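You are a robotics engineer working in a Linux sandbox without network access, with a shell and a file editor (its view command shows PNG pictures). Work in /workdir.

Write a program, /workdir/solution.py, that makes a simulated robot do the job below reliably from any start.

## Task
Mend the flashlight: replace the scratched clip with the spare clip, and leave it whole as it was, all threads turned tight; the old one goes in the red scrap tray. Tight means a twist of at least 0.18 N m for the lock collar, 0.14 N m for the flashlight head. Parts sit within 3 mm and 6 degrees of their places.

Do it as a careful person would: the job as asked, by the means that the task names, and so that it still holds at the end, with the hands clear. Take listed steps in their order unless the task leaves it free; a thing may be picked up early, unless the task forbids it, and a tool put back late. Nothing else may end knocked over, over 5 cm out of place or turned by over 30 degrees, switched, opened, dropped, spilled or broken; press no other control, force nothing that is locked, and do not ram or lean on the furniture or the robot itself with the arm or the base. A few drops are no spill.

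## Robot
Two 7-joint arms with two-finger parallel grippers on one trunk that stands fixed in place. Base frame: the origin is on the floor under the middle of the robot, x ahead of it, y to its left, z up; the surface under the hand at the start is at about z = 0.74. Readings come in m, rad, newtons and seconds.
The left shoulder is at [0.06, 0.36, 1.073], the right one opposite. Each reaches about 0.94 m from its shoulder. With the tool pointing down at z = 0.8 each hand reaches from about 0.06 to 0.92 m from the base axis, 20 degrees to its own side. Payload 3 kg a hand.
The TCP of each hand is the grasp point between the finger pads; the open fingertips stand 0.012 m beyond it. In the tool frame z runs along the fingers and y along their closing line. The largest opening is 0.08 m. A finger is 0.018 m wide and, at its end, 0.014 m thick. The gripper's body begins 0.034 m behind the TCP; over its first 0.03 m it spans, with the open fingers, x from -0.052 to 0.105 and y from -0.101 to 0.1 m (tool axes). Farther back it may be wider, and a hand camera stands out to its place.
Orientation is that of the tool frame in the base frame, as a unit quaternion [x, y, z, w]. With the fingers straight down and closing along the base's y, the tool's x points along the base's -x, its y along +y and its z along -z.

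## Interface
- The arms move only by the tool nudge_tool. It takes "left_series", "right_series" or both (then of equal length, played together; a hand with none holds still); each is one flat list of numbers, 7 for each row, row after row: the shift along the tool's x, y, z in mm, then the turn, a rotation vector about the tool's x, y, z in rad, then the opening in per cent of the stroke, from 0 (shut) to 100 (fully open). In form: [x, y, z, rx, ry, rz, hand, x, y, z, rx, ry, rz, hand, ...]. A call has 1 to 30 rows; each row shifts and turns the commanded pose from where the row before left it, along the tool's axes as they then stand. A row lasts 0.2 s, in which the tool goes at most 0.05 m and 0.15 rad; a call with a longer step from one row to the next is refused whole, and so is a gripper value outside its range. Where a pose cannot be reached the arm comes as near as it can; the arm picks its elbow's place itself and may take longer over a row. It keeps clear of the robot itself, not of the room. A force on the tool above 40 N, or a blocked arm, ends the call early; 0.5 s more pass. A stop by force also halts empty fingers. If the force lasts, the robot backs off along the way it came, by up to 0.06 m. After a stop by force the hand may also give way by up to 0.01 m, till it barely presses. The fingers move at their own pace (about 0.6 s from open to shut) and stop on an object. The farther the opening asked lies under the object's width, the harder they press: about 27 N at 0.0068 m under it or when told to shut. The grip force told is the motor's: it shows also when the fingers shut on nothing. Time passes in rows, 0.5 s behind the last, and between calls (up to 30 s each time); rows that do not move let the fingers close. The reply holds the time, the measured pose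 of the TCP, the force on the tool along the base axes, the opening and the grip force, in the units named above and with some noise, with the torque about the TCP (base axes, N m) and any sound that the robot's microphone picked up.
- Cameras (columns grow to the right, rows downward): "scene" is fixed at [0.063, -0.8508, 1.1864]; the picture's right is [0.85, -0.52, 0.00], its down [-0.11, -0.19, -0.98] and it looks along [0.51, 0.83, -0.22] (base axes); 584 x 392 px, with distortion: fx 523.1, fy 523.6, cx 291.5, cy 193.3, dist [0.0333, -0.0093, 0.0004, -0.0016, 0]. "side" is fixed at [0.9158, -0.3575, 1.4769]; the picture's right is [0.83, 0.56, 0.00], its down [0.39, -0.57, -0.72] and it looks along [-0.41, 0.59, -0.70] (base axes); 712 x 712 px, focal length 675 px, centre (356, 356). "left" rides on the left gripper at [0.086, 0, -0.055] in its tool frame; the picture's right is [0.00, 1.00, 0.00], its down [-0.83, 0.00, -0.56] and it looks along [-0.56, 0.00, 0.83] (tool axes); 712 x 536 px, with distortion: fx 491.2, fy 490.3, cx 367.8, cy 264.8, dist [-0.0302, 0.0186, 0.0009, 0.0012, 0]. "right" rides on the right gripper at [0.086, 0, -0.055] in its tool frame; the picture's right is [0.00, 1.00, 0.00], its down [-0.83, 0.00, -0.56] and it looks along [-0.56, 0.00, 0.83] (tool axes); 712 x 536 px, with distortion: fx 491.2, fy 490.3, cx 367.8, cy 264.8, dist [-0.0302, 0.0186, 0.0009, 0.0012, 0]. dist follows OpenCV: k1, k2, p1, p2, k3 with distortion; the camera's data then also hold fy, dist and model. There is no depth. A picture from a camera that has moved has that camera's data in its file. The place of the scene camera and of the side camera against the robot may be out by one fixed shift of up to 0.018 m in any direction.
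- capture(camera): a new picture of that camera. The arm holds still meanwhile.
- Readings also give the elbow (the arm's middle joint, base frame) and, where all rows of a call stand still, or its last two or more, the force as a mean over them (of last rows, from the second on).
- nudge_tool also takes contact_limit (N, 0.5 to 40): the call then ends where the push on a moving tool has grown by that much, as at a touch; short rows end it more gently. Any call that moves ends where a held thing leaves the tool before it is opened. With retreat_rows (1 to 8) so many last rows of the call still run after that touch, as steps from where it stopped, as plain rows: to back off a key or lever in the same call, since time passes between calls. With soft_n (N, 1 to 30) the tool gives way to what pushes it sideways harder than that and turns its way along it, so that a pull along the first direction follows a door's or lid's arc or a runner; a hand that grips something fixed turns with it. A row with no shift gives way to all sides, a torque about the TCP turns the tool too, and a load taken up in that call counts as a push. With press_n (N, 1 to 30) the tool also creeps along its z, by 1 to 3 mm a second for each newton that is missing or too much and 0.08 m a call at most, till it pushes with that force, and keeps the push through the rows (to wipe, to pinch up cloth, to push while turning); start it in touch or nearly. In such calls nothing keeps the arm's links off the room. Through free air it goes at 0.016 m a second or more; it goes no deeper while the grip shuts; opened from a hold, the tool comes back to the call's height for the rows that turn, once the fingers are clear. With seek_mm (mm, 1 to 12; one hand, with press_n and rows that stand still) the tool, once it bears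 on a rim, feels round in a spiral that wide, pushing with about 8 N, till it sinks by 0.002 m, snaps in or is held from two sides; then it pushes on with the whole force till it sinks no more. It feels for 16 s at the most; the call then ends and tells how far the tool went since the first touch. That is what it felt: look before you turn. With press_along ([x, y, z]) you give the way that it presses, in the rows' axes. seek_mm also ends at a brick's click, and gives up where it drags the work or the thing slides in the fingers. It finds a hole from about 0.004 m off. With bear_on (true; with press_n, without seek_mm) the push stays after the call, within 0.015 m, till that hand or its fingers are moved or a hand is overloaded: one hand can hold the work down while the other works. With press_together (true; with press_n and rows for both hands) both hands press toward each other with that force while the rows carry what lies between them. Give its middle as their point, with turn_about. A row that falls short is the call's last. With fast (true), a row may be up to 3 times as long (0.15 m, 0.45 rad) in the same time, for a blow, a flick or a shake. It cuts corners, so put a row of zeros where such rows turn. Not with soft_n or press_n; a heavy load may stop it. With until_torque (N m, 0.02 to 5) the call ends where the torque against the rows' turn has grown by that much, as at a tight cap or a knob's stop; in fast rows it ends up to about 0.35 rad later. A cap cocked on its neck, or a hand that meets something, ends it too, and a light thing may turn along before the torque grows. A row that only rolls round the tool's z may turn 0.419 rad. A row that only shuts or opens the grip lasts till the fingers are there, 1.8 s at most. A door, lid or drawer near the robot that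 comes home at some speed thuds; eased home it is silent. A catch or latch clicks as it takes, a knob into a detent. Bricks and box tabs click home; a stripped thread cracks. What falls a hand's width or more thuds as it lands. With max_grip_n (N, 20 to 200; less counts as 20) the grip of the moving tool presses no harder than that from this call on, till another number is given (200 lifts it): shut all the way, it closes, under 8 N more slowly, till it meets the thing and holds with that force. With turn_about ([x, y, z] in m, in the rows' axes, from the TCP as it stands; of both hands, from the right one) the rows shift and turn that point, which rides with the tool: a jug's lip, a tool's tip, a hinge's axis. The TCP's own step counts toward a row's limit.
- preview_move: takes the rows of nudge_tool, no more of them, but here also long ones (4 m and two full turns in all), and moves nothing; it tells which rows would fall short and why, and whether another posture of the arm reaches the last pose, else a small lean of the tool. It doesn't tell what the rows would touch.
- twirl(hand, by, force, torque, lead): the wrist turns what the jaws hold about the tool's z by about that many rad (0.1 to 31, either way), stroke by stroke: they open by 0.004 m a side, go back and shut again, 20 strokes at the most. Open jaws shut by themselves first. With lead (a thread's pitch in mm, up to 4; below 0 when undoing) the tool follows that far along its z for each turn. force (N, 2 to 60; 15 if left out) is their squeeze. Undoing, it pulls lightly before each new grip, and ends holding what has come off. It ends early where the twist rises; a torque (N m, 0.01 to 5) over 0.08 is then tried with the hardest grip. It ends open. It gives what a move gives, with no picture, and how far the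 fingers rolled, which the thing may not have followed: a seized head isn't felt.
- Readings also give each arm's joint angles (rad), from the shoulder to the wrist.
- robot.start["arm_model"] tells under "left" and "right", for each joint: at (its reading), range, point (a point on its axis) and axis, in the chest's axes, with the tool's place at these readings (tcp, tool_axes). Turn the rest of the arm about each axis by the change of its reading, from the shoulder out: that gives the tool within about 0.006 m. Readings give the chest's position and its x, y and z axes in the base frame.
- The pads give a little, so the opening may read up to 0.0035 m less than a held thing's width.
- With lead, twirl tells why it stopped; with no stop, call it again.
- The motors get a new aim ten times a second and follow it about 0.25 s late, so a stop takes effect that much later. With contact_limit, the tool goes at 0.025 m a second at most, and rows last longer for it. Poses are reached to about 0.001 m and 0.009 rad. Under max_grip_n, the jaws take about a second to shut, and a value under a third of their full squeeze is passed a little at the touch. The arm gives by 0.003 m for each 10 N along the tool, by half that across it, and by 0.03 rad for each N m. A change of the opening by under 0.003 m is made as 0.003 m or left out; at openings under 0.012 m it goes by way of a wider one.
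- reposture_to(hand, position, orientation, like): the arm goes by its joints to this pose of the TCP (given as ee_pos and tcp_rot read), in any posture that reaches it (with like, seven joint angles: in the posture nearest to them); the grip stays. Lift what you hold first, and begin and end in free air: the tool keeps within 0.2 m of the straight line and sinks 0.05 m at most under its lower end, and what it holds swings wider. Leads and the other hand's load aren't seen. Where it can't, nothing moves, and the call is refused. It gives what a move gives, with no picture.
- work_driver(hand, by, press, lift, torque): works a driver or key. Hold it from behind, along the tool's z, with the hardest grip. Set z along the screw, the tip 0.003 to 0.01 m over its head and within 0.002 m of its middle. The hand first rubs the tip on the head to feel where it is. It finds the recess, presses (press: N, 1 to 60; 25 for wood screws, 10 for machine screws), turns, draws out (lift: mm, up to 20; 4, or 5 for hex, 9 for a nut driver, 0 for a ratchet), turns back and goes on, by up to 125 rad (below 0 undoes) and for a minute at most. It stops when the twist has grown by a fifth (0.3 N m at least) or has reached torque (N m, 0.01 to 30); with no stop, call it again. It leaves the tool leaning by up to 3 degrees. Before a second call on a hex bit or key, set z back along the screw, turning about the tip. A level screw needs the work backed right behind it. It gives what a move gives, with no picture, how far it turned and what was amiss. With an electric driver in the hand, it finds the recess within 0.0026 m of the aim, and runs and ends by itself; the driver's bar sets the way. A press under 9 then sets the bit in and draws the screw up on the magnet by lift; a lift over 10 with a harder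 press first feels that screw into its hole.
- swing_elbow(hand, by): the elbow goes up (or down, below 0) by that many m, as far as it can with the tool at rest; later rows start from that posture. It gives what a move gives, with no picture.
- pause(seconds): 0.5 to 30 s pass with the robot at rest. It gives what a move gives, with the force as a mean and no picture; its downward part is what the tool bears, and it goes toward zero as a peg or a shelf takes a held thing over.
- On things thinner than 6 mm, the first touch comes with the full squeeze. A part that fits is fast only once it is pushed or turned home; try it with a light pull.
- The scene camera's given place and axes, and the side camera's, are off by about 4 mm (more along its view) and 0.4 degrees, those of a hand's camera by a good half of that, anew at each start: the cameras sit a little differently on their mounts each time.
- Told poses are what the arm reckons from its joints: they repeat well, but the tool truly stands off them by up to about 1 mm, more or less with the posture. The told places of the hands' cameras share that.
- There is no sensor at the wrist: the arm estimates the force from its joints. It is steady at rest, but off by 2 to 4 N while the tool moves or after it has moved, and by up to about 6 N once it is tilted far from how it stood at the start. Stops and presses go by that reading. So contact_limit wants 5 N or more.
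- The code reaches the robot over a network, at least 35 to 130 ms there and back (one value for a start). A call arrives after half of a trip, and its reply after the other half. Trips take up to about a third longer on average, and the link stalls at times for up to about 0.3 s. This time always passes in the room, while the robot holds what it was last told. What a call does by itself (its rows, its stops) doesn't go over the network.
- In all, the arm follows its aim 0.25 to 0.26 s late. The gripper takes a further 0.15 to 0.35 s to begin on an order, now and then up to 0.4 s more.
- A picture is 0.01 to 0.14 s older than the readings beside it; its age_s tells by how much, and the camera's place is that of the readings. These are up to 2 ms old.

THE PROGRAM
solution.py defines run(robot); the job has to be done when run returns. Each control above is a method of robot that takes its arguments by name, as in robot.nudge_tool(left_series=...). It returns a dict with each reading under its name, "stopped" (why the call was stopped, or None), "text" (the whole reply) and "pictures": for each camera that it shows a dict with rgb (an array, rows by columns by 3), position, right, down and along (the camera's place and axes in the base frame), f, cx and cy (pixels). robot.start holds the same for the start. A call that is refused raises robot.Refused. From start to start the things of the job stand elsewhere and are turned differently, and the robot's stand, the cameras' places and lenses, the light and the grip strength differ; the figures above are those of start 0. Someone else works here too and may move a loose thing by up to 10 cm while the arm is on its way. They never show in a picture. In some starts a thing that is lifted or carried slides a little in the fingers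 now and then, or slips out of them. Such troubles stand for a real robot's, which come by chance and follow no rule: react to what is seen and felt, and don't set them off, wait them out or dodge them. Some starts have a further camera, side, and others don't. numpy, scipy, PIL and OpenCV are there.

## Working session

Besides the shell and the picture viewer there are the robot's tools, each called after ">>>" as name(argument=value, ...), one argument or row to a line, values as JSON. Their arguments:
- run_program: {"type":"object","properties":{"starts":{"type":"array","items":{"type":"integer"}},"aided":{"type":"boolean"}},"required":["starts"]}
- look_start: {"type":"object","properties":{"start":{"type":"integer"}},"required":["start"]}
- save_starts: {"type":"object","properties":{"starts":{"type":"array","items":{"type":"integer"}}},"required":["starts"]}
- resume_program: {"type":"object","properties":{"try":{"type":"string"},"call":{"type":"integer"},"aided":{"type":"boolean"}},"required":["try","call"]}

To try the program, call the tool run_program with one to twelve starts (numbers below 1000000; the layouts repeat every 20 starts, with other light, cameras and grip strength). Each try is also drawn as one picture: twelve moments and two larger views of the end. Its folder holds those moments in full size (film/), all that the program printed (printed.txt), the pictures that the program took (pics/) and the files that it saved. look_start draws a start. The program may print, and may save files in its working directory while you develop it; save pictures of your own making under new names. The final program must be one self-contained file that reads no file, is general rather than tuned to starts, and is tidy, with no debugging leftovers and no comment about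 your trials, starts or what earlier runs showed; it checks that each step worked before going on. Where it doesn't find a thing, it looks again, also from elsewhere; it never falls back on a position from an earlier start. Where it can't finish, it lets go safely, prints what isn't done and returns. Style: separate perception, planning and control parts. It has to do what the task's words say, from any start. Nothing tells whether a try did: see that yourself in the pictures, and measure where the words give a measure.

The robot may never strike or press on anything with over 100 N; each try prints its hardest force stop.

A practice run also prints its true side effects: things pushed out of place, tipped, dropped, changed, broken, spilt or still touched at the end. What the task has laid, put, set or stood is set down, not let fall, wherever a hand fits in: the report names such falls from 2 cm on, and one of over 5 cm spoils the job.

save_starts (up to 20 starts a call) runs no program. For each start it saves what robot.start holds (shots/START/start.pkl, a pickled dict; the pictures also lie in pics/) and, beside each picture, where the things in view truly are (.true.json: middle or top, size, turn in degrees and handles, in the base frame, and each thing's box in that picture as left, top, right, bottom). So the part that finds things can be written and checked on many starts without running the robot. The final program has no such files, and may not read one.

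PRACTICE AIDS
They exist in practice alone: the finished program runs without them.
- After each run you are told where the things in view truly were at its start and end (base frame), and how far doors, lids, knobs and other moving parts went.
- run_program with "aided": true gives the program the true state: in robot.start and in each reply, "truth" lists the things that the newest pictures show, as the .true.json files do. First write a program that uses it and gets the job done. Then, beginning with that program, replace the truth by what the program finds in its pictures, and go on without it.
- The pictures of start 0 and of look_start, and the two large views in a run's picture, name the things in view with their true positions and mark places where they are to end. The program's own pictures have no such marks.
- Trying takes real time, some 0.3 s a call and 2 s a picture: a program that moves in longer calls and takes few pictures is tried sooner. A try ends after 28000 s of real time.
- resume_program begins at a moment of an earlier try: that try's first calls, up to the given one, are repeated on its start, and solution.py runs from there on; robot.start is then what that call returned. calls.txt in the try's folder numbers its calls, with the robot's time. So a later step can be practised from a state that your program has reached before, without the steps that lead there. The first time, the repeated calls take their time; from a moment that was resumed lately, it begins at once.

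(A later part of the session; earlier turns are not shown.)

View /workdir/view/a.png

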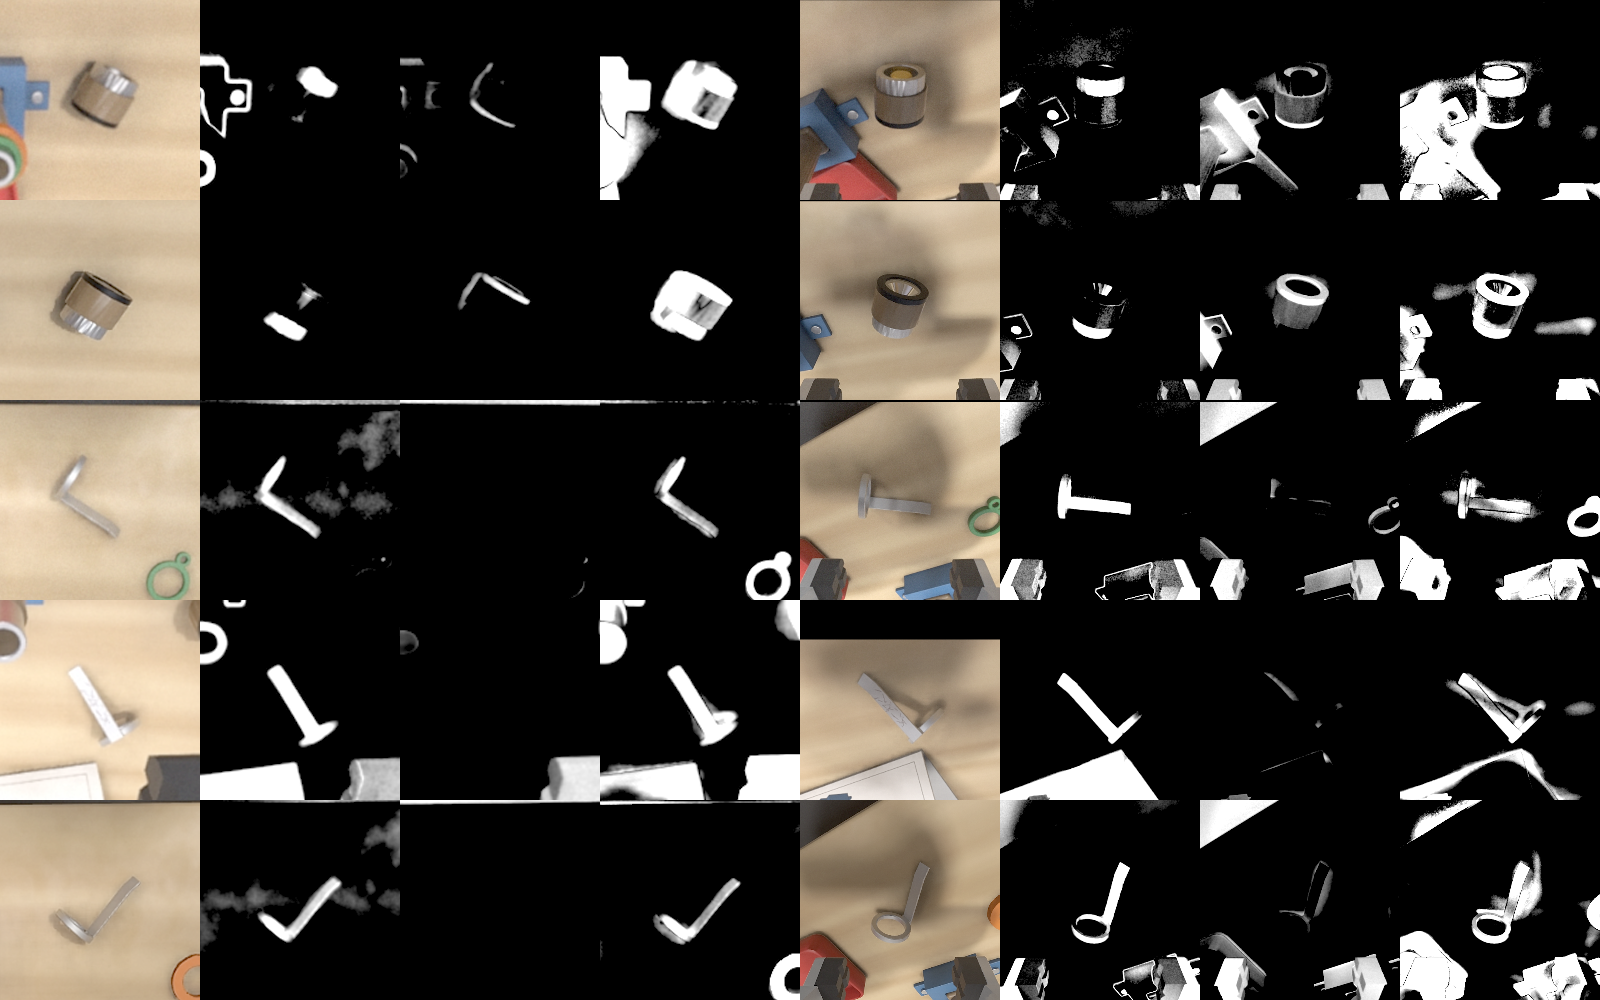

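```bash
cd /workdir; wc -l src/*.py; ls runs | tail -5; ls tools
```

```text
  123 src/10_geometry.py
  127 src/20_models.py
  208 src/30_view.py
  205 src/40_things.py
  151 src/45_scene.py
  222 src/50_plan.py
   91 src/60_arm.py
  407 src/70_job.py
 1534 total
022_start16
022_start18
022_start19
022_start3
022_start6
base.py
build.sh
colours.py
crop.py
dbg.py
drop.py
e1.py
e2.py
e3.py
e4.py
ed.py
lib.py
mont.py
summ.py
t1.py
t10.py
t11.py
t12.py
t13.py
t14.py
t15.py
t16.py
t17.py
t18.py
t2.py
t3.py
t4.py
t5.py
t6.py
t7.py
t8.py
t9.py
truth.py
```

```bash
cd /workdir; cat src/10_geometry.py src/20_models.py src/30_view.py
```

```text
"""Mend the flashlight: swap its scratched pocket clip for the spare one.

The barrel stands in a bolted fixture. On its neck sit, from below: the clip, the orange grip
ring, the green lanyard ring and the lock collar, which carries the lamp module and the head.
Turning the head unscrews head, lamp and collar as one piece, called the top here. The robot
parks the top and both rings on the bench, lays the old clip in the tray, fits the spare clip,
and builds the flashlight up again.

Lengths are in metres, angles in radians, poses are 4 x 4 matrices in the base frame.
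"""

from dataclasses import dataclass
from functools import cached_property

import cv2
import numpy as np
from scipy import ndimage
from scipy.spatial.transform import Rotation


class Trouble(Exception):
    """A step did not work."""


# ======================================================================================
# Geometry
# ======================================================================================

MM = 0.001
UP = np.array([0.0, 0.0, 1.0])
TOOL_DOWN = np.diag([-1.0, 1.0, -1.0])


def pose(position=(0, 0, 0), rotation=None):
    matrix = np.eye(4)
    matrix[:3, 3] = position
    if rotation is not None:
        matrix[:3, :3] = rotation
    return matrix


def rotation_about(vector):
    return Rotation.from_rotvec(vector).as_matrix()


def rotation_vector(matrix):
    return Rotation.from_matrix(matrix[:3, :3]).as_rotvec()


def inverse(matrix):
    return pose(-matrix[:3, :3].T @ matrix[:3, 3], matrix[:3, :3].T)


def apply(matrix, points):
    return np.asarray(points) @ matrix[:3, :3].T + matrix[:3, 3]


def shifted(matrix, shift):
    return pose(matrix[:3, 3] + shift, matrix[:3, :3])


def raised(matrix, height):
    return shifted(matrix, height * UP)


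def moved(matrix, change):
    """A pose shifted by three numbers and turned about its own origin by three more."""
    return pose(matrix[:3, 3] + change[:3], rotation_about(change[3:]) @ matrix[:3, :3])


def upright(xy, z, yaw=0.0):
    """Pose of a part whose axis is vertical."""
    return pose((xy[0], xy[1], z), rotation_about(yaw * UP))


def tool_pose(position, yaw=0.0, lean=0.0):
    """Tool pointing down; a positive lean points the fingers away from the hand's camera."""
    return pose(position, rotation_about(yaw * UP) @ rotation_about((0, -lean, 0)) @ TOOL_DOWN)


def swung(matrix, pivot, turn):
    """A pose turned by a rotation vector about a point."""
    return pose(pivot, rotation_about(turn)) @ shifted(matrix, -np.asarray(pivot))


def spaced(start, end, step):
    """Values after start up to end, at most step apart."""
    return np.linspace(start, end, int(abs(end - start) / step) + 2)[1:]


def wrap(angle, period=2 * np.pi):
    return (angle + period / 2) % period - period / 2


def heading(vector):
    return float(np.arctan2(vector[1], vector[0]))


def direction(angle):
    return np.array([np.cos(angle), np.sin(angle)])


def part_yaw(matrix):
    return heading(matrix[:3, 0])


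def tool_yaw(matrix):
    return heading(matrix[:3, 1]) - np.pi / 2


def tilt(matrix):
    """Angle between a part's axis and the vertical."""
    return float(np.arccos(np.clip(matrix[2, 2], -1, 1)))


def distance(a, b):
    return float(np.linalg.norm(np.asarray(a) - np.asarray(b)))


def turn_between(a, b):
    return float(np.linalg.norm(rotation_vector(a[:3, :3].T @ b[:3, :3])))


# ======================================================================================
# Shapes of the things (profiles and corners in millimetres)
# ======================================================================================


def quads(grid):
    corners = [grid[:-1, :-1], grid[:-1, 1:], grid[1:, 1:], grid[1:, :-1]]
    return np.stack(corners, 2).reshape(-1, 4, 3) * MM


def lathe(profile, centre=(0, 0), sides=48):
    """Faces of the solid swept by a list of (radius, height) round a vertical axis."""
    circle = direction(np.linspace(0, 2 * np.pi, sides + 1)).T
    return quads(np.array([[(*(centre + radius * spoke), z) for spoke in circle] for radius, z in profile]))


def tube(inner, outer, height, bevel, centre=(0, 0), sides=48):
    """A ring whose hole is bevelled at both ends."""
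    profile = [(outer, 0), (outer, height), (inner + bevel, height), (inner, height - bevel),
               (inner, bevel), (inner + bevel, 0), (outer, 0)]
    return lathe(profile, centre, sides)


def slab(half_x, half_y, heights, corner=0.0):
    """A rectangular block with round corners; with a single height, a flat plate."""
    bend = direction(np.linspace(0, np.pi / 2, 4)).T * corner + (half_x - corner, half_y - corner)
    quarter = np.vstack([np.linspace((half_x, 0), bend[0], 7)[:-1], bend[:-1],
                         np.linspace(bend[-1], (0, half_y), 7)[:-1]])
    half = np.vstack([quarter, [(0, half_y)], quarter[:0:-1] * (-1, 1)])
    rim = np.vstack([half, -half, half[:1]])
    layers = [(0, heights[0])] + [(1, z) for z in heights] + [(0, heights[-1])]
    return quads(np.array([[(*(scale * point), z) for point in rim] for scale, z in layers]))


def clip_leg(top):
    section = [(-19.3, -4.9), (-19.3, 4.9), (-17.5, 4.9), (-17.5, -4.9), (-19.3, -4.9)]
    return quads(np.array([[(x, y, z) for x, y in section] for z in np.linspace(-56, top, 21)]))


def box(xs, ys, zs):
    return np.array([(x, y, z) for x in xs for y in ys for z in zs], float) * MM


class Shape:
    """Faces of one colour, or of none in particular, with their edges."""

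    def __init__(self, colour, *pieces):
        self.colour = colour
        self.faces = np.concatenate(pieces)
        edges = np.stack([self.faces, np.roll(self.faces, 1, axis=1)], 2).reshape(-1, 2, 3)
        _, first = np.unique(edges.mean(1).round(6) + 0.0, axis=0, return_index=True)
        self.edges = edges[first]
        self.points = self.edges.mean(1)


def finger_blocks(gap):
    """Corners, in the tool frame, of the convex blocks that make up both fingers."""
    half = gap / 2 / MM
    for sign in (-1, 1):
        yield box((-10, 10), (sign * (half - 0.3), sign * (half + 17)), (-9, 13))
        yield np.vstack([box((-12, 12), (sign * (half + 5), sign * (half + 18)), (-6,)),
                         box((-13, 13), (sign * (half + 5), sign * (half + 30)), (-36,))])


def column(*profile):
    """A rough solid of revolution, for what hides or blocks other things."""
    return lathe([(0, profile[0][1]), *profile, (0, profile[-1][1])], sides=24)


BENCH = 0.74
NECK_TOP = BENCH + 0.132
PEG_SEAT = BENCH + 0.076
TRAY_FLOOR = BENCH + 0.004
THREAD_PITCH = 0.001
THREAD_LENGTH = 0.003

FIXTURE = Shape("blue", slab(32, 32, [25.8]), slab(12, 54, [4]))
FIXTURE_TOP = Shape("blue", slab(32, 32, [25.8]))
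TRAY = Shape("red", slab(55, 45, [0, 25], 10))
BEZEL = Shape("black", lathe([(0, 33.3), (20.3, 33.3), (20.3, 37.6), (19.9, 38), (0, 38)]))
BEZEL_RIM = Shape(None, lathe([(14.8, 35.4), (14.8, 38), (19.9, 38), (20.3, 37.6), (20.3, 33.6)]))
BORE = Shape("dark", lathe([(0, -0.8), (8.45, -0.8)]))
EYE = Shape("green", tube(3, 6, 6, 0.5, (0, -21.4), 20))
LANYARD = Shape("green", tube(12.6, 17.3, 6, 1), EYE.faces)
GRIP = Shape("orange", tube(12.5, 21.3, 8, 1.2))
OLD_LEG = Shape("pale", clip_leg(-2))
SPARE_LEG = Shape("dark", clip_leg(-2))
SPARE_RING = Shape("black", tube(12.5, 17.3, 4, 0.4))
OLD_CLIP = Shape("grey", SPARE_RING.faces, clip_leg(4))
SPARE_CLIP = Shape("black", OLD_CLIP.faces)

PEG_TIP = Shape(None, column((12.2, 4), (12.2, 7)))
PEG_HEAD = Shape(None, column((17.3, 0), (17.3, 4)), PEG_TIP.faces)
HEAD = Shape(None, column((20, 11.1), (20, 33.6), (20.3, 33.6), (20.3, 38)))
TOP = Shape(None, column((17.6, 0), (17.6, 11.1)), HEAD.faces)
CLIP = Shape(None, OLD_CLIP.faces)
BARREL = Shape(None, column((15, 26), (15, 105), (12, 105), (12, 132)))
FLASHLIGHT = Shape(None, column((20, 26), (20, 108), (22, 109), (22, 161)), EYE.faces + 0.117 * UP)


@dataclass(eq=False)
class Part:
    """A piece that the robot handles. Its origin is the middle of its underside."""

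    name: str
    look: Shape  # what it is recognised by
    body: Shape
    details: tuple  # the shapes whose outlines tell its pose from close by
    width: float
    seat: float  # height of its origin on the flashlight
    tips: float  # how far the fingertips stay above its origin
    yaws: tuple = ()  # headings of the hand that can take it; none for a round part
    leans: tuple = (0, 10)
    place: str = "flashlight"
    where: np.ndarray = None
    home_yaw: float = 0.0

    @property
    def is_round(self):
        return not self.yaws

    @property
    def height(self):
        return self.body.points[:, 2].max()

    def seated(self, xy):
        return upright(xy, self.seat, self.home_yaw)
# ======================================================================================
# Perception: pictures and outlines
# ======================================================================================


def ramp(values, low, high):
    """0 at low, 1 at high; low may be the greater of the two."""
    return np.clip((values - low) / (high - low), 0, 1)


class View:
    """A picture with its camera, and maps that tell how well each pixel fits a colour."""

    def __init__(self, picture, camera=None, tool=None, gap=None):
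        self.rgb = cv2.GaussianBlur(picture["rgb"].astype(np.float32), (0, 0), 0.8)
        self.camera = told_camera(picture) if camera is None else camera
        self.tool, self.gap = tool, gap
        self.focal = np.array([picture["f"], picture.get("fy", picture["f"])])
        self.centre = np.array([picture["cx"], picture["cy"]])
        self.distortion = np.array(picture.get("dist", np.zeros(5)), float)
        self.size = np.array(self.rgb.shape[1::-1])

    def project(self, points):
        """Pixels of points; those behind or far beside the camera land far outside."""
        local = apply(inverse(self.camera), points)
        x, y = np.moveaxis(local[..., :2] / np.maximum(local[..., 2:], 0.005), -1, 0)
        k1, k2, p1, p2, k3 = self.distortion
        r2 = np.minimum(x * x + y * y, 1.5)
        radial = 1 + r2 * (k1 + r2 * (k2 + r2 * k3))
        cross = np.clip(2 * x * y, -1.5, 1.5)
        u = x * radial + p1 * cross + p2 * (r2 + 2 * np.minimum(x * x, 1.5))
        v = y * radial + p2 * cross + p1 * (r2 + 2 * np.minimum(y * y, 1.5))
        pixels = np.stack([u, v], -1) * self.focal + self.centre
        return np.where(local[..., 2:] > 0.005, pixels, -1e4)

    def scale(self, point):
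        """Pixels per metre at a point."""
        return self.focal[0] / distance(point, self.camera[:3, 3])

    def on_plane(self, pixel, height):
        """The point at a given height that a pixel shows."""
        ray = self.camera[:3, :3] @ (*(np.subtract(pixel, self.centre) / self.focal), 1.0)
        return self.camera[:3, 3] + ray * (height - self.camera[2, 3]) / min(ray[2], -0.05)

    def sample(self, image, pixels, outside=0.0):
        pixels = np.asarray(pixels, np.float32)
        flat = pixels.reshape(-1, pixels.shape[-2], 2)
        values = cv2.remap(image, flat, None, cv2.INTER_LINEAR,
                           borderMode=cv2.BORDER_CONSTANT, borderValue=outside)
        return values.reshape(pixels.shape[:-1] + image.shape[2:])

    @cached_property
    def open_view(self):
        mask = np.ones(self.rgb.shape[:2], np.float32)
        if self.tool is not None:
            for corners in finger_blocks(self.gap):
                pixels = self.project(apply(self.tool, corners)).round().astype(np.int32)
                cv2.fillConvexPoly(mask, cv2.convexHull(pixels), 0.0)
        return mask

    @cached_property
    def tones(self):
        """Log red/green, log green/blue and brightness, all relative to the bench's wood."""
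        logs = np.log(self.rgb + 4)
        a, b = logs[..., 0] - logs[..., 1], logs[..., 1] - logs[..., 2]
        light = self.rgb.mean(2)
        wood = (a > 0.08) & (a < 0.55) & (b > 0.18) & (b < 0.65) & (light > 80)
        if wood.mean() < 0.02:
            return a - 0.22, b - 0.33, light / 140
        return a - np.median(a[wood]), b - np.median(b[wood]), light / np.median(light[wood])

    @cached_property
    def colours(self):
        a, b, light = self.tones
        lit = ramp(light, 0.04, 0.10)
        maps = {
            "green": ramp(0.75 * b - a, 0.12, 0.36) * ramp(a, 0.05, -0.1) * lit,
            "orange": ramp(a, 0.18, 0.38) * ramp(b, -0.08, 0.1) * lit,
            "red": ramp(a, 0.30, 0.55) * ramp(b, 0.15, -0.02) * lit,
            "blue": ramp(a + b, -0.68, -0.98) * ramp(b, -0.3, -0.42) * lit,
            "black": ramp(light + 0.3 * np.clip(a + b, -0.55, 0.2), 0.38, 0.08),
            "dark": ramp(np.log(light + 0.02), -0.6, -2.2),
            "pale": ramp(light - 0.8 * (a + b), 0.3, 1.3),
            "grey": ramp(np.hypot(a + 0.2, b + 0.32), 0.32, 0.18) * ramp(light, 0.15, 0.3),
            "white": ramp(b, -0.14, -0.2) * ramp(np.abs(a + 0.16), 0.2, 0.12) * ramp(light, 0.5, 0.7),
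            "wood": ramp(np.hypot(a - 0.03, b - 0.03), 0.24, 0.18) * ramp(light, 0.25, 0.4),
        }
        return {name: image.astype(np.float32) for name, image in maps.items()}

    @cached_property
    def paper(self):
        """Mask of large white sheets, with whatever is printed on them."""
        white = ((self.colours["white"] > 0.5) & (self.open_view > 0.5)).astype(np.uint8)
        white = cv2.morphologyEx(white, cv2.MORPH_OPEN, np.ones((7, 7)))
        white = cv2.morphologyEx(white, cv2.MORPH_CLOSE, np.ones((11, 11)))
        mask = np.zeros(white.shape, np.float32)
        for contour in cv2.findContours(white, cv2.RETR_EXTERNAL, cv2.CHAIN_APPROX_SIMPLE)[0]:
            if cv2.contourArea(contour) > 4000:
                cv2.fillConvexPoly(mask, cv2.convexHull(contour), 1.0)
        return mask


def told_camera(picture):
    axes = np.column_stack([picture["right"], picture["down"], picture["along"]])
    return pose(picture["position"], Rotation.from_matrix(axes).as_matrix())


def paint(view, faces, corner, shape, zoom):
    """Mask of faces (in the base frame) in a zoomed window of the picture."""
    mask = np.zeros(shape, np.uint8)
    pixels = np.clip((view.project(faces) - corner) * zoom, -2e4, 2e4)
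    for face in (pixels * 8).round().astype(np.int32):
        cv2.fillConvexPoly(mask, face, 1, shift=3)
    return mask


def outline(view, shape, where, hidden_by=()):
    """Visible outline of a shape: its points, their pixels and the outward normals there."""
    zoom = 3
    ends = view.project(apply(where, shape.edges))
    pixels, along = ends.mean(1), ends[:, 1] - ends[:, 0]
    length = np.linalg.norm(along, axis=1, keepdims=True)
    normals = along[:, ::-1] * (1, -1) / np.maximum(length, 1e-6)
    usable = (length[:, 0] > 0.5) & np.all((pixels > 3) & (pixels < view.size - 4), axis=1)
    if not usable.any():
        return np.zeros((0, 3)), np.zeros((0, 2)), np.zeros((0, 2))
    points, pixels, normals = shape.points[usable], pixels[usable], normals[usable]
    corner = pixels.min(0) - 8
    window = ((pixels.max(0) + 8 - corner) * zoom).astype(int)[::-1]

    def at(mask, step):
        column, row = ((pixels + step * normals - corner) * zoom).round().astype(int).T
        return mask[row, column].astype(int)

    body = paint(view, apply(where, shape.faces), corner, window, zoom)
    side = at(body, -0.9) - at(body, 0.9)
    keep = (side != 0) & (at(body, -3) - at(body, 3) == side)
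    keep &= view.sample(view.open_view, pixels + 3 * side[:, None] * normals) > 0.5
    for other, other_pose in hidden_by:
        cover = paint(view, apply(other_pose, other.faces), corner, window, zoom)
        keep &= at(cover, -4) + at(cover, 0) + at(cover, 4) == 0
    return points[keep], pixels[keep], (normals * side[:, None])[keep]


def find_edges(view, colour, pixels, normals, reach):
    """Along each normal, where the colour ends, and how distinctly (0 to 1).

    Without a colour, as for bright metal, any change in the picture counts.
    """
    steps = np.arange(-reach - 4, reach + 4.1, 0.5)
    lines = pixels[:, None] + steps[None, :, None] * normals[:, None]
    rgb = np.sqrt(view.sample(view.rgb, lines))
    if colour is None:
        profile = ndimage.uniform_filter1d(rgb, 5, axis=1)
        drop = np.tanh(np.linalg.norm(profile[:, :-8] - profile[:, 8:], axis=2) / 3)
    else:
        profile = ndimage.uniform_filter1d(view.sample(view.colours[colour], lines), 5, axis=1)
        drop = profile[:, :-8] - profile[:, 8:]
    steps = steps[4:-4]
    best = np.argmax(drop * (1 - 0.3 * np.abs(steps) / (reach + 2)), axis=1)
    contrast = ((rgb[:, 3:-5] - rgb[:, 5:-3]) ** 2).sum(2) ** 2
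    contrast *= np.abs(steps - steps[best, None]) <= 1.5
    offsets = (contrast * steps).sum(1) / (contrast.sum(1) + 1e-9)
    return offsets, np.clip(drop[np.arange(len(best)), best], 0, 1)


def adjust(sightings, count, reach):
    """Numbers, of about unit size, that lay outlines on the edges in the pictures.

    Each sighting is (view, shape, place, hidden_by), where place gives the shape's pose for a set
    of numbers. One more number allows for blur, which makes things look a little fatter or thinner.
    Also returns the share of the outlines that then lies on an edge.
    """
    numbers, support = np.zeros(count), 0.0
    for search in (reach, reach, reach / 2, max(reach / 4, 3), 3):
        slopes, offsets, strengths = [], [], []
        for view, shape, place, hidden_by in sightings:
            points, pixels, normals = outline(view, shape, place(numbers), hidden_by)
            if len(points) == 0:
                continue
            offset, strength = find_edges(view, shape.colour, pixels, normals, search)
            here, *nudged = [view.project(apply(place(numbers + step), points))
                             for step in np.vstack([np.zeros(count), 0.01 * np.eye(count)])]
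            slopes.append(((np.array(nudged) - here) * normals).sum(2).T / 0.01)
            offsets.append(offset + ((pixels - here) * normals).sum(1))
            strengths.append(strength)
        if sum(map(len, offsets)) < 10:
            return np.zeros(count), 0.0
        slope, offset, strength = np.vstack(slopes), np.hstack(offsets), np.hstack(strengths)
        slope = np.column_stack([slope, np.full(len(slope), 0.6)])
        step = np.zeros(count + 1)
        for width in np.geomspace(search, max(search / 6, 0.7), 8):
            weight = strength / (1 + ((offset - slope @ step) / width) ** 2) ** 2 / 4
            step = np.linalg.solve(slope.T @ (weight[:, None] * slope) + np.eye(count + 1),
                                   slope.T @ (weight * offset) - (*numbers, 0))
        numbers = numbers + step[:-1]
        support = float(np.mean((np.abs(offset - slope @ step) < 1.5) & (strength > 0.15)))
    return numbers, support


def fit_pose(views, shape, guess, spread, hidden_by=(), reach=12):
    """Pose of a shape near guess, and its support; spread bounds three shifts and three turns."""

    def place(numbers):
        return moved(guess, numbers * spread)

    numbers, support = adjust([(view, shape, place, hidden_by) for view in views], 6, reach)
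    return place(numbers), support
```

```bash
cd /workdir; cat src/40_things.py src/45_scene.py
```

```text
# ======================================================================================
# Perception: finding the things
# ======================================================================================

ON_A_PLANE = np.array([0.005, 0.005, 0.0, 0.0, 0.0, 0.1])
GOOD_FIT = 0.55
SLIDES = [(sunk, swing) for swing in (0, 0.15, -0.15) for sunk in (0, 0.003, 0.006)]


def turned(rest, count, span=2 * np.pi):
    """A resting pose turned to evenly spaced headings."""
    return [upright((0, 0), 0, yaw) @ rest for yaw in np.arange(count) * span / count]


def unhidden(view, hidden_by):
    """Mask of the pixels that neither the fingers nor the given (shape, pose) pairs cover."""
    mask = view.open_view
    for shape, where in hidden_by:
        mask = mask * (1 - paint(view, apply(where, shape.faces), 0, mask.shape, 1))
    return mask


def silhouette(view, shape, where, margin):
    """Mask of a shape in a window round it, and the window's corner."""
    faces = apply(where, shape.faces)
    pixels = view.project(faces).reshape(-1, 2)
    corner = np.floor(pixels.min(0)).astype(int) - margin
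    window = np.minimum(np.ceil(pixels.max(0)).astype(int) + margin - corner, view.size)
    return paint(view, faces, corner, window[::-1], 1), corner


def cut_out(image, corner, shape):
    shift = np.float32([[1, 0, -corner[0]], [0, 1, -corner[1]]])
    return cv2.warpAffine(image, shift, shape[::-1], flags=cv2.INTER_NEAREST)


def match(view, evidence, shape, where, search):
    """Slide a shape over the picture by up to search metres: its best pose and score (up to 1)."""
    middle = apply(where, shape.points.mean(0))
    scale = view.scale(middle)
    rim, search = int(0.003 * scale) + 2, int(search * scale) + 2
    body, corner = silhouette(view, shape, where, rim)
    if body.sum() < 20:
        return where, 0.0
    halo = cv2.dilate(body, np.ones((2 * rim + 1,) * 2)) - body
    template = (body / body.sum() - halo / max(halo.sum(), 1)).astype(np.float32)
    window = cut_out(evidence, corner - search, tuple(np.add(body.shape, 2 * search)))
    _, score, _, best = cv2.minMaxLoc(cv2.matchTemplate(window, template, cv2.TM_CCORR))
    pixel = view.project(middle)
    shift = view.on_plane(pixel + best - search, middle[2]) - view.on_plane(pixel, middle[2])
    return shifted(where, shift), score


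def candidates(view, shape, rests, hidden_by=()):
    """For each patch of a shape's colour, the resting pose that explains it best; the best first."""
    evidence = (view.colours[shape.colour] - 0.5) * unhidden(view, hidden_by)
    _, _, stats, centres = cv2.connectedComponentsWithStats((evidence > 0).astype(np.uint8))
    size = np.ptp(shape.points, axis=0).max()
    found = []
    for (_, _, width, height, area), centre in zip(stats[1:], centres[1:]):
        if area < 40:
            continue
        middles = [apply(rest, shape.points.mean(0)) for rest in rests]
        guesses = [shifted(rest, view.on_plane(centre, middle[2]) - middle)
                   for rest, middle in zip(rests, middles)]
        if not 0.15 < area / max(silhouette(view, shape, guesses[0], 1)[0].sum(), 1) < 5:
            continue
        search = max(size / 3, max(width, height) / view.scale(guesses[0][:3, 3]) - size / 2)
        where, score = max((match(view, evidence, shape, guess, min(search, 0.05)) for guess in guesses),
                           key=lambda result: result[1])
        foot = view.project([(*where[:2, 3], BENCH)])
        if score > 0.25 and view.sample(view.paper, foot)[0] < 0.5:
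            found.append((where, score))
    return sorted(found, key=lambda result: -result[1])


def sightings_of(view, shape, rests, hidden_by=(), least_score=0.0, cores=()):
    """Poses of what looks like a shape in one of the given resting poses; the best first.

    cores are shapes that stand in its hole.
    """
    for guess, score in candidates(view, shape, rests, hidden_by)[:4]:
        reach = np.clip(0.003 * view.scale(guess[:3, 3]), 6, 14)
        covers = [*hidden_by, *((core, guess) for core in cores)]
        where, support = fit_pose([view], shape, guess, ON_A_PLANE, covers, reach)
        if score > least_score and support > GOOD_FIT:
            yield where


def has_wooden_core(view, where, height):
    """Tells the spare clip, which shows the peg in its middle, from the top with its reflector."""
    core = apply(where, box((-5, 0, 5), (-5, 0, 5), (height / MM,)))
    return view.sample(view.colours["wood"], view.project(core)).mean() > 0.6


def find_fixture(view):
    """Pose of the blue fixture that has a flashlight standing in it, or None."""
    for guess, _ in candidates(view, FIXTURE, turned(upright((0, 0), BENCH), 12, np.pi))[:3]:
        where, support = fit_pose([view], FIXTURE, guess, ON_A_PLANE, [(FLASHLIGHT, guess)], reach=8)
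        _, crowned = fit_pose([view], BEZEL, raised(where, 0.123), ON_A_PLANE, reach=8)
        if min(support, crowned) > GOOD_FIT:
            return where
    return None


def bench_points(centre, radius, step):
    offsets = np.mgrid[-radius:radius:step, -radius:radius:step].reshape(2, -1).T
    offsets = offsets[np.linalg.norm(offsets, axis=1) < radius]
    return np.column_stack([centre[:2] + offsets, np.full(len(offsets), BENCH)])


def find_card(view, around):
    """Pose of the leaning instruction card's lower edge, with x pointing behind it, or None."""
    points = bench_points(around, 0.4, 0.005)
    white = view.sample(view.paper * view.colours["white"], view.project(points))
    points = points[(white > 0.5) & (points[:, 0] > around[0]), :2]
    if len(points) < 200:
        return None
    edges = []
    for yaw in np.radians(np.arange(-45, 46, 2)):
        depths = (points - around[:2]) @ direction(yaw)
        front = np.percentile(depths, 0.5)
        edges.append((np.sum(depths < front + 0.015), yaw, front))
    _, yaw, front = max(edges)
    return upright(around[:2] + front * direction(yaw), BENCH, yaw)


def is_bare(view, xy, radius, hidden_by=(), least_seen=0.95):
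    """Whether a round patch of the bench is seen to be free."""
    pixels = view.project(bench_points(np.asarray(xy), radius, 0.004))
    seen = view.sample(unhidden(view, hidden_by), pixels) > 0.5
    wood = view.sample(view.colours["wood"], pixels) > 0.3
    return seen.mean() > least_seen and wood[seen].mean() > 0.97


def best_heading(views, shape, guesses, hidden_by):
    """The heading, near one of the guessed poses, that suits a shape best; and its support."""
    results = []
    for guess in guesses:
        def place(numbers, guess=guess):
            return moved(guess, (0, 0, 0, 0, 0, 0.2 * numbers[0]))

        numbers, support = adjust([(view, shape, place, hidden_by) for view in views], 1, 12)
        results.append((part_yaw(place(numbers)), support))
    return max(results, key=lambda result: result[1])


def fit_grasp(view, shapes, grasp):
    """The tool's pose in the frame of a held part, and its support.

    The part may have sunk between the pads, and swung about the line that joins them.
    """
    spread = np.array([0.0007, 0.0004, 0.002, 0.01, 0.06, 0.03])
    pads = view.tool @ pose((0, 0, 0.008))
    down = pads[:3, :3].T @ -UP
    best, most = grasp, 0.0
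    for sunk, swing in SLIDES:
        def place(numbers, start=np.r_[sunk * down, 0, swing, 0]):
            return pads @ moved(np.eye(4), start + numbers * spread) @ inverse(pads) @ view.tool @ inverse(grasp)

        numbers, support = adjust([(view, shape, place, ()) for shape in shapes], 6, 12)
        if support > most + 0.03:
            best, most = inverse(place(numbers)) @ view.tool, support
        if most > 0.9:
            break
    return best, most


def went_along(before, after, points, hidden_by):
    """Whether surface points moved with the camera between two pictures, rather than standing still."""
    mask = cv2.erode(unhidden(before, hidden_by), np.ones((9, 9)))
    carried, standing = before.project(points), after.project(points)
    seen = np.minimum(before.sample(mask, carried), before.sample(mask, standing)) > 0.5
    colours = before.sample(before.rgb, carried)
    changes = [np.abs(after.sample(after.rgb, pixels) - colours)[seen].sum() for pixels in (carried, standing)]
    return changes[0] < changes[1]


def calibrate(views, fixture, crown, crown_pose):
    """How a hand's camera sits on its mount, from pictures of the flashlight taken all round.

    crown is the shape uppermost on the barrel. Returns the change to the mount, the poses of the
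    fixture and the crown, and the support.
    """
    spread = np.r_[np.array([3, 3, 4, 5, 5, 5, 5, 5, 30, 5, 5]), [0.2] * 3 * len(views)] * MM

    def unpack(numbers):
        values = numbers * spread
        (x, y, yaw, crown_x, crown_y), jitter = values[6:11], values[11:].reshape(-1, 3)
        return (moved(np.eye(4), values[:6]), moved(fixture, (x, y, 0, 0, 0, yaw)),
                shifted(crown_pose, (crown_x, crown_y, 0)), jitter)

    def placer(index, which):
        def place(numbers):
            change, *poses, jitter = unpack(numbers)
            camera = views[index].camera
            return camera @ inverse(camera @ change) @ shifted(poses[which], jitter[index])
        return place

    sightings = []
    for index, view in enumerate(views):
        sightings += [(view, FIXTURE_TOP, placer(index, 0), [(FLASHLIGHT, fixture)]),
                      (view, crown, placer(index, 1), ())]
    numbers, support = adjust(sightings, len(spread), 24)
    return (*unpack(numbers)[:3], support)
def resting(shape, rotation, height):
    """Pose in which a turned shape rests on a level surface, centred over the origin."""
    points = shape.faces.reshape(-1, 3) @ rotation.T
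    middle = (points.min(0) + points.max(0)) / 2
    return pose((-middle[0], -middle[1], height - points[:, 2].min()), rotation)


CLIP_LYING = np.radians(56)


class Scene:
    """What is known of the things on the bench."""

    def __init__(self):
        self.top = Part("top", BEZEL, TOP, (BEZEL_RIM, HEAD, TOP), 0.040, BENCH + 0.123, 0.0207)
        self.lanyard = Part("lanyard ring", LANYARD, LANYARD, (LANYARD,), 0.033, BENCH + 0.117, 0.0018,
                            (90, 75, 105, 62, 118, -90, -75, -105, -62, -118))
        self.grip = Part("grip ring", GRIP, GRIP, (GRIP,), 0.042, BENCH + 0.109, 0.0012)
        self.old = Part("scratched clip", OLD_CLIP, CLIP, (OLD_CLIP, CLIP), 0.034, BENCH + 0.105, -0.0075,
                        (0, 15, -15), (20, 30))
        self.spare = Part("spare clip", SPARE_CLIP, CLIP, (SPARE_CLIP, CLIP), 0.034, BENCH + 0.105, -0.006,
                          (0, 15, -15, 30, -30, 180, 160, -160), (0, 6, 12, 18, 25, -12, -25), "peg")
        self.parts = [self.top, self.lanyard, self.grip, self.old, self.spare]
        self.fixture = self.axis = self.tray = self.peg = self.card = self.overview = None

    def stack(self, without=None):
        return [part for part in self.parts if part.place == "flashlight" and part is not without]

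    def covers(self, wanted=None):
        """What may hide a thing in a picture, as (shape, pose) pairs."""
        covers = [(part.body, part.where) for part in self.parts
                  if part is not wanted and part.place in ("hand", "flashlight")]
        return covers + [(BARREL, upright(self.axis, BENCH))]

    def covers_on_barrel(self, part):
        """What stands above a seated part."""
        neck = column((12.2, part.height / MM), (12.2, (NECK_TOP - part.seat) / MM))
        above = [(other.body, other.where) for other in self.stack() if other.seat > part.seat]
        return above + [(Shape(None, neck), part.seated(self.axis))]

    def set_axis(self, xy):
        self.axis = np.array(xy[:2])
        for part in self.stack():
            before = part.seated(self.axis) if part.where is None else part.where
            part.where = upright(self.axis, before[2, 3], part_yaw(before))

    def crown(self):
        """The shape uppermost on the barrel, and its pose."""
        if self.top.place == "flashlight":
            return BEZEL, self.top.where
        return BORE, upright(self.axis, NECK_TOP)

    def summit(self):
        crown, where = self.crown()
        return apply(where, (0, 0, crown.points[:, 2].max()))

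    def measure_axis(self, view):
        """The barrel has some play in its socket, so its upper end is measured anew each time."""
        held = [(part.body, part.where) for part in self.parts if part.place == "hand"]
        where, support = fit_pose([view], *self.crown(), (0.003, 0.003, 0, 0, 0, 0), held, reach=14)
        if support > GOOD_FIT:
            self.set_axis(where[:, 3])
        return support > GOOD_FIT

    def measure_headings(self, views):
        """Note which way the lanyard's eye and the clip point while the flashlight is whole."""
        guesses = [upright(self.axis, self.lanyard.seat, yaw) for yaw in np.arange(12) * np.pi / 6]
        eye, support = best_heading(views, EYE, guesses, self.covers_on_barrel(self.lanyard))
        if support < 0.4:
            return False
        facing = max(views, key=lambda view: (self.axis - view.camera[:2, 3]) @ direction(eye))
        leg, support = best_heading([facing], OLD_LEG, [upright(self.axis, self.old.seat, eye)],
                                    self.covers_on_barrel(self.old))
        self.lanyard.home_yaw = eye
        self.old.home_yaw = self.spare.home_yaw = leg if support > 0.45 else eye
        for part in self.stack():
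            part.where = part.seated(self.axis)
        return True

    def measure_seated(self, view, part):
        """Pose of a part on the barrel, or None if it is not seen there."""
        spread = (0.0004, 0.0004, 0.002, 0.0, 0.0, 0.1)
        where, support = fit_pose([view], part.look, part.where, spread, self.covers_on_barrel(part))
        if abs(where[2, 3] - part.seat) < 0.002:
            where[2, 3] = part.seat
        return where if support > 0.45 else None

    def barrel_stayed(self, before, after, held):
        """From pictures before and after a small lift: whether the barrel kept its place."""
        toward = heading(before.camera[:2, 3] - self.axis)
        points = []
        for height in np.arange(BENCH + 0.06, NECK_TOP + 0.003, 0.0005):
            rings = [part for part in self.stack(held) if 0 <= height - part.seat < part.height]
            radius = rings[0].width / 2 if rings else 0.015 if height < self.old.seat else 0.012
            points += [(*(self.axis + radius * direction(toward + turn)), height) for turn in np.arange(-6, 7) / 6]
        covers = [(held.body, held.where)]
        return not went_along(before, after, np.array(points), covers)

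    def find_on_bench(self, view, part):
        rests = turned(upright((0, 0), BENCH), 1 if part.is_round else 24)
        for where in sightings_of(view, part.look, rests, self.covers(part), 0.42 if part is self.top else 0):
            if part is not self.top or not has_wooden_core(view, where, 0.038):
                part.where = upright(where[:, 3], BENCH, part_yaw(part.where if part.is_round else where))
                return True
        return False

    def find_on_peg(self, view):
        rests = [upright((0, 0), PEG_SEAT)]
        for where in sightings_of(view, SPARE_RING, rests, self.covers(), cores=[PEG_TIP]):
            if has_wooden_core(view, where, 0.007):
                self.peg = upright(where[:, 3], BENCH, 0 if self.peg is None else part_yaw(self.peg))
                self.spare.where = raised(self.peg, PEG_SEAT - BENCH)
                self.measure_leg(view)
                return True
        return False

    def measure_leg(self, view):
        """Which way the spare clip points on its peg; tells whether that is now known exactly.

        The leg is shiny: it stands out well only when seen from the front.
        """
        xy = self.peg[:2, 3]
        facing = heading(xy - view.camera[:2, 3])
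        guesses = [upright(xy, PEG_SEAT, facing + turn) for turn in np.radians(range(-70, 71, 20))]
        yaw, support = best_heading([view], SPARE_LEG, guesses, [(PEG_HEAD, guesses[0])])
        if support > 0.38:
            self.peg, self.spare.where = upright(xy, BENCH, yaw), upright(xy, PEG_SEAT, yaw)
        return support > 0.6 and abs(wrap(yaw - facing)) < 0.6

    def find_part(self, view, part):
        """Look for a loose part anywhere in a picture; tells whether it was found."""
        return self.find_on_peg(view) if part.place == "peg" else self.find_on_bench(view, part)

    def find_tray(self, view):
        rests = turned(upright((0, 0), BENCH), 18, np.pi)
        where = next(sightings_of(view, TRAY, rests, self.covers()), None)
        if where is None and self.tray is not None:
            where, support = fit_pose([view], TRAY, self.tray, ON_A_PLANE, self.covers())
            where = where if support > GOOD_FIT else None
        if where is not None:
            self.tray = where
        return where is not None

    def update(self, view):
        """Take in a picture from high up; returns the loose things that it shows."""
        self.overview = view
        card = find_card(view, self.fixture[:3, 3])
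        if card is not None:
            self.card = card
        seen = [part for part in self.parts if part.place in ("peg", "bench") and self.find_part(view, part)]
        return seen + ([TRAY] if self.find_tray(view) else [])
```

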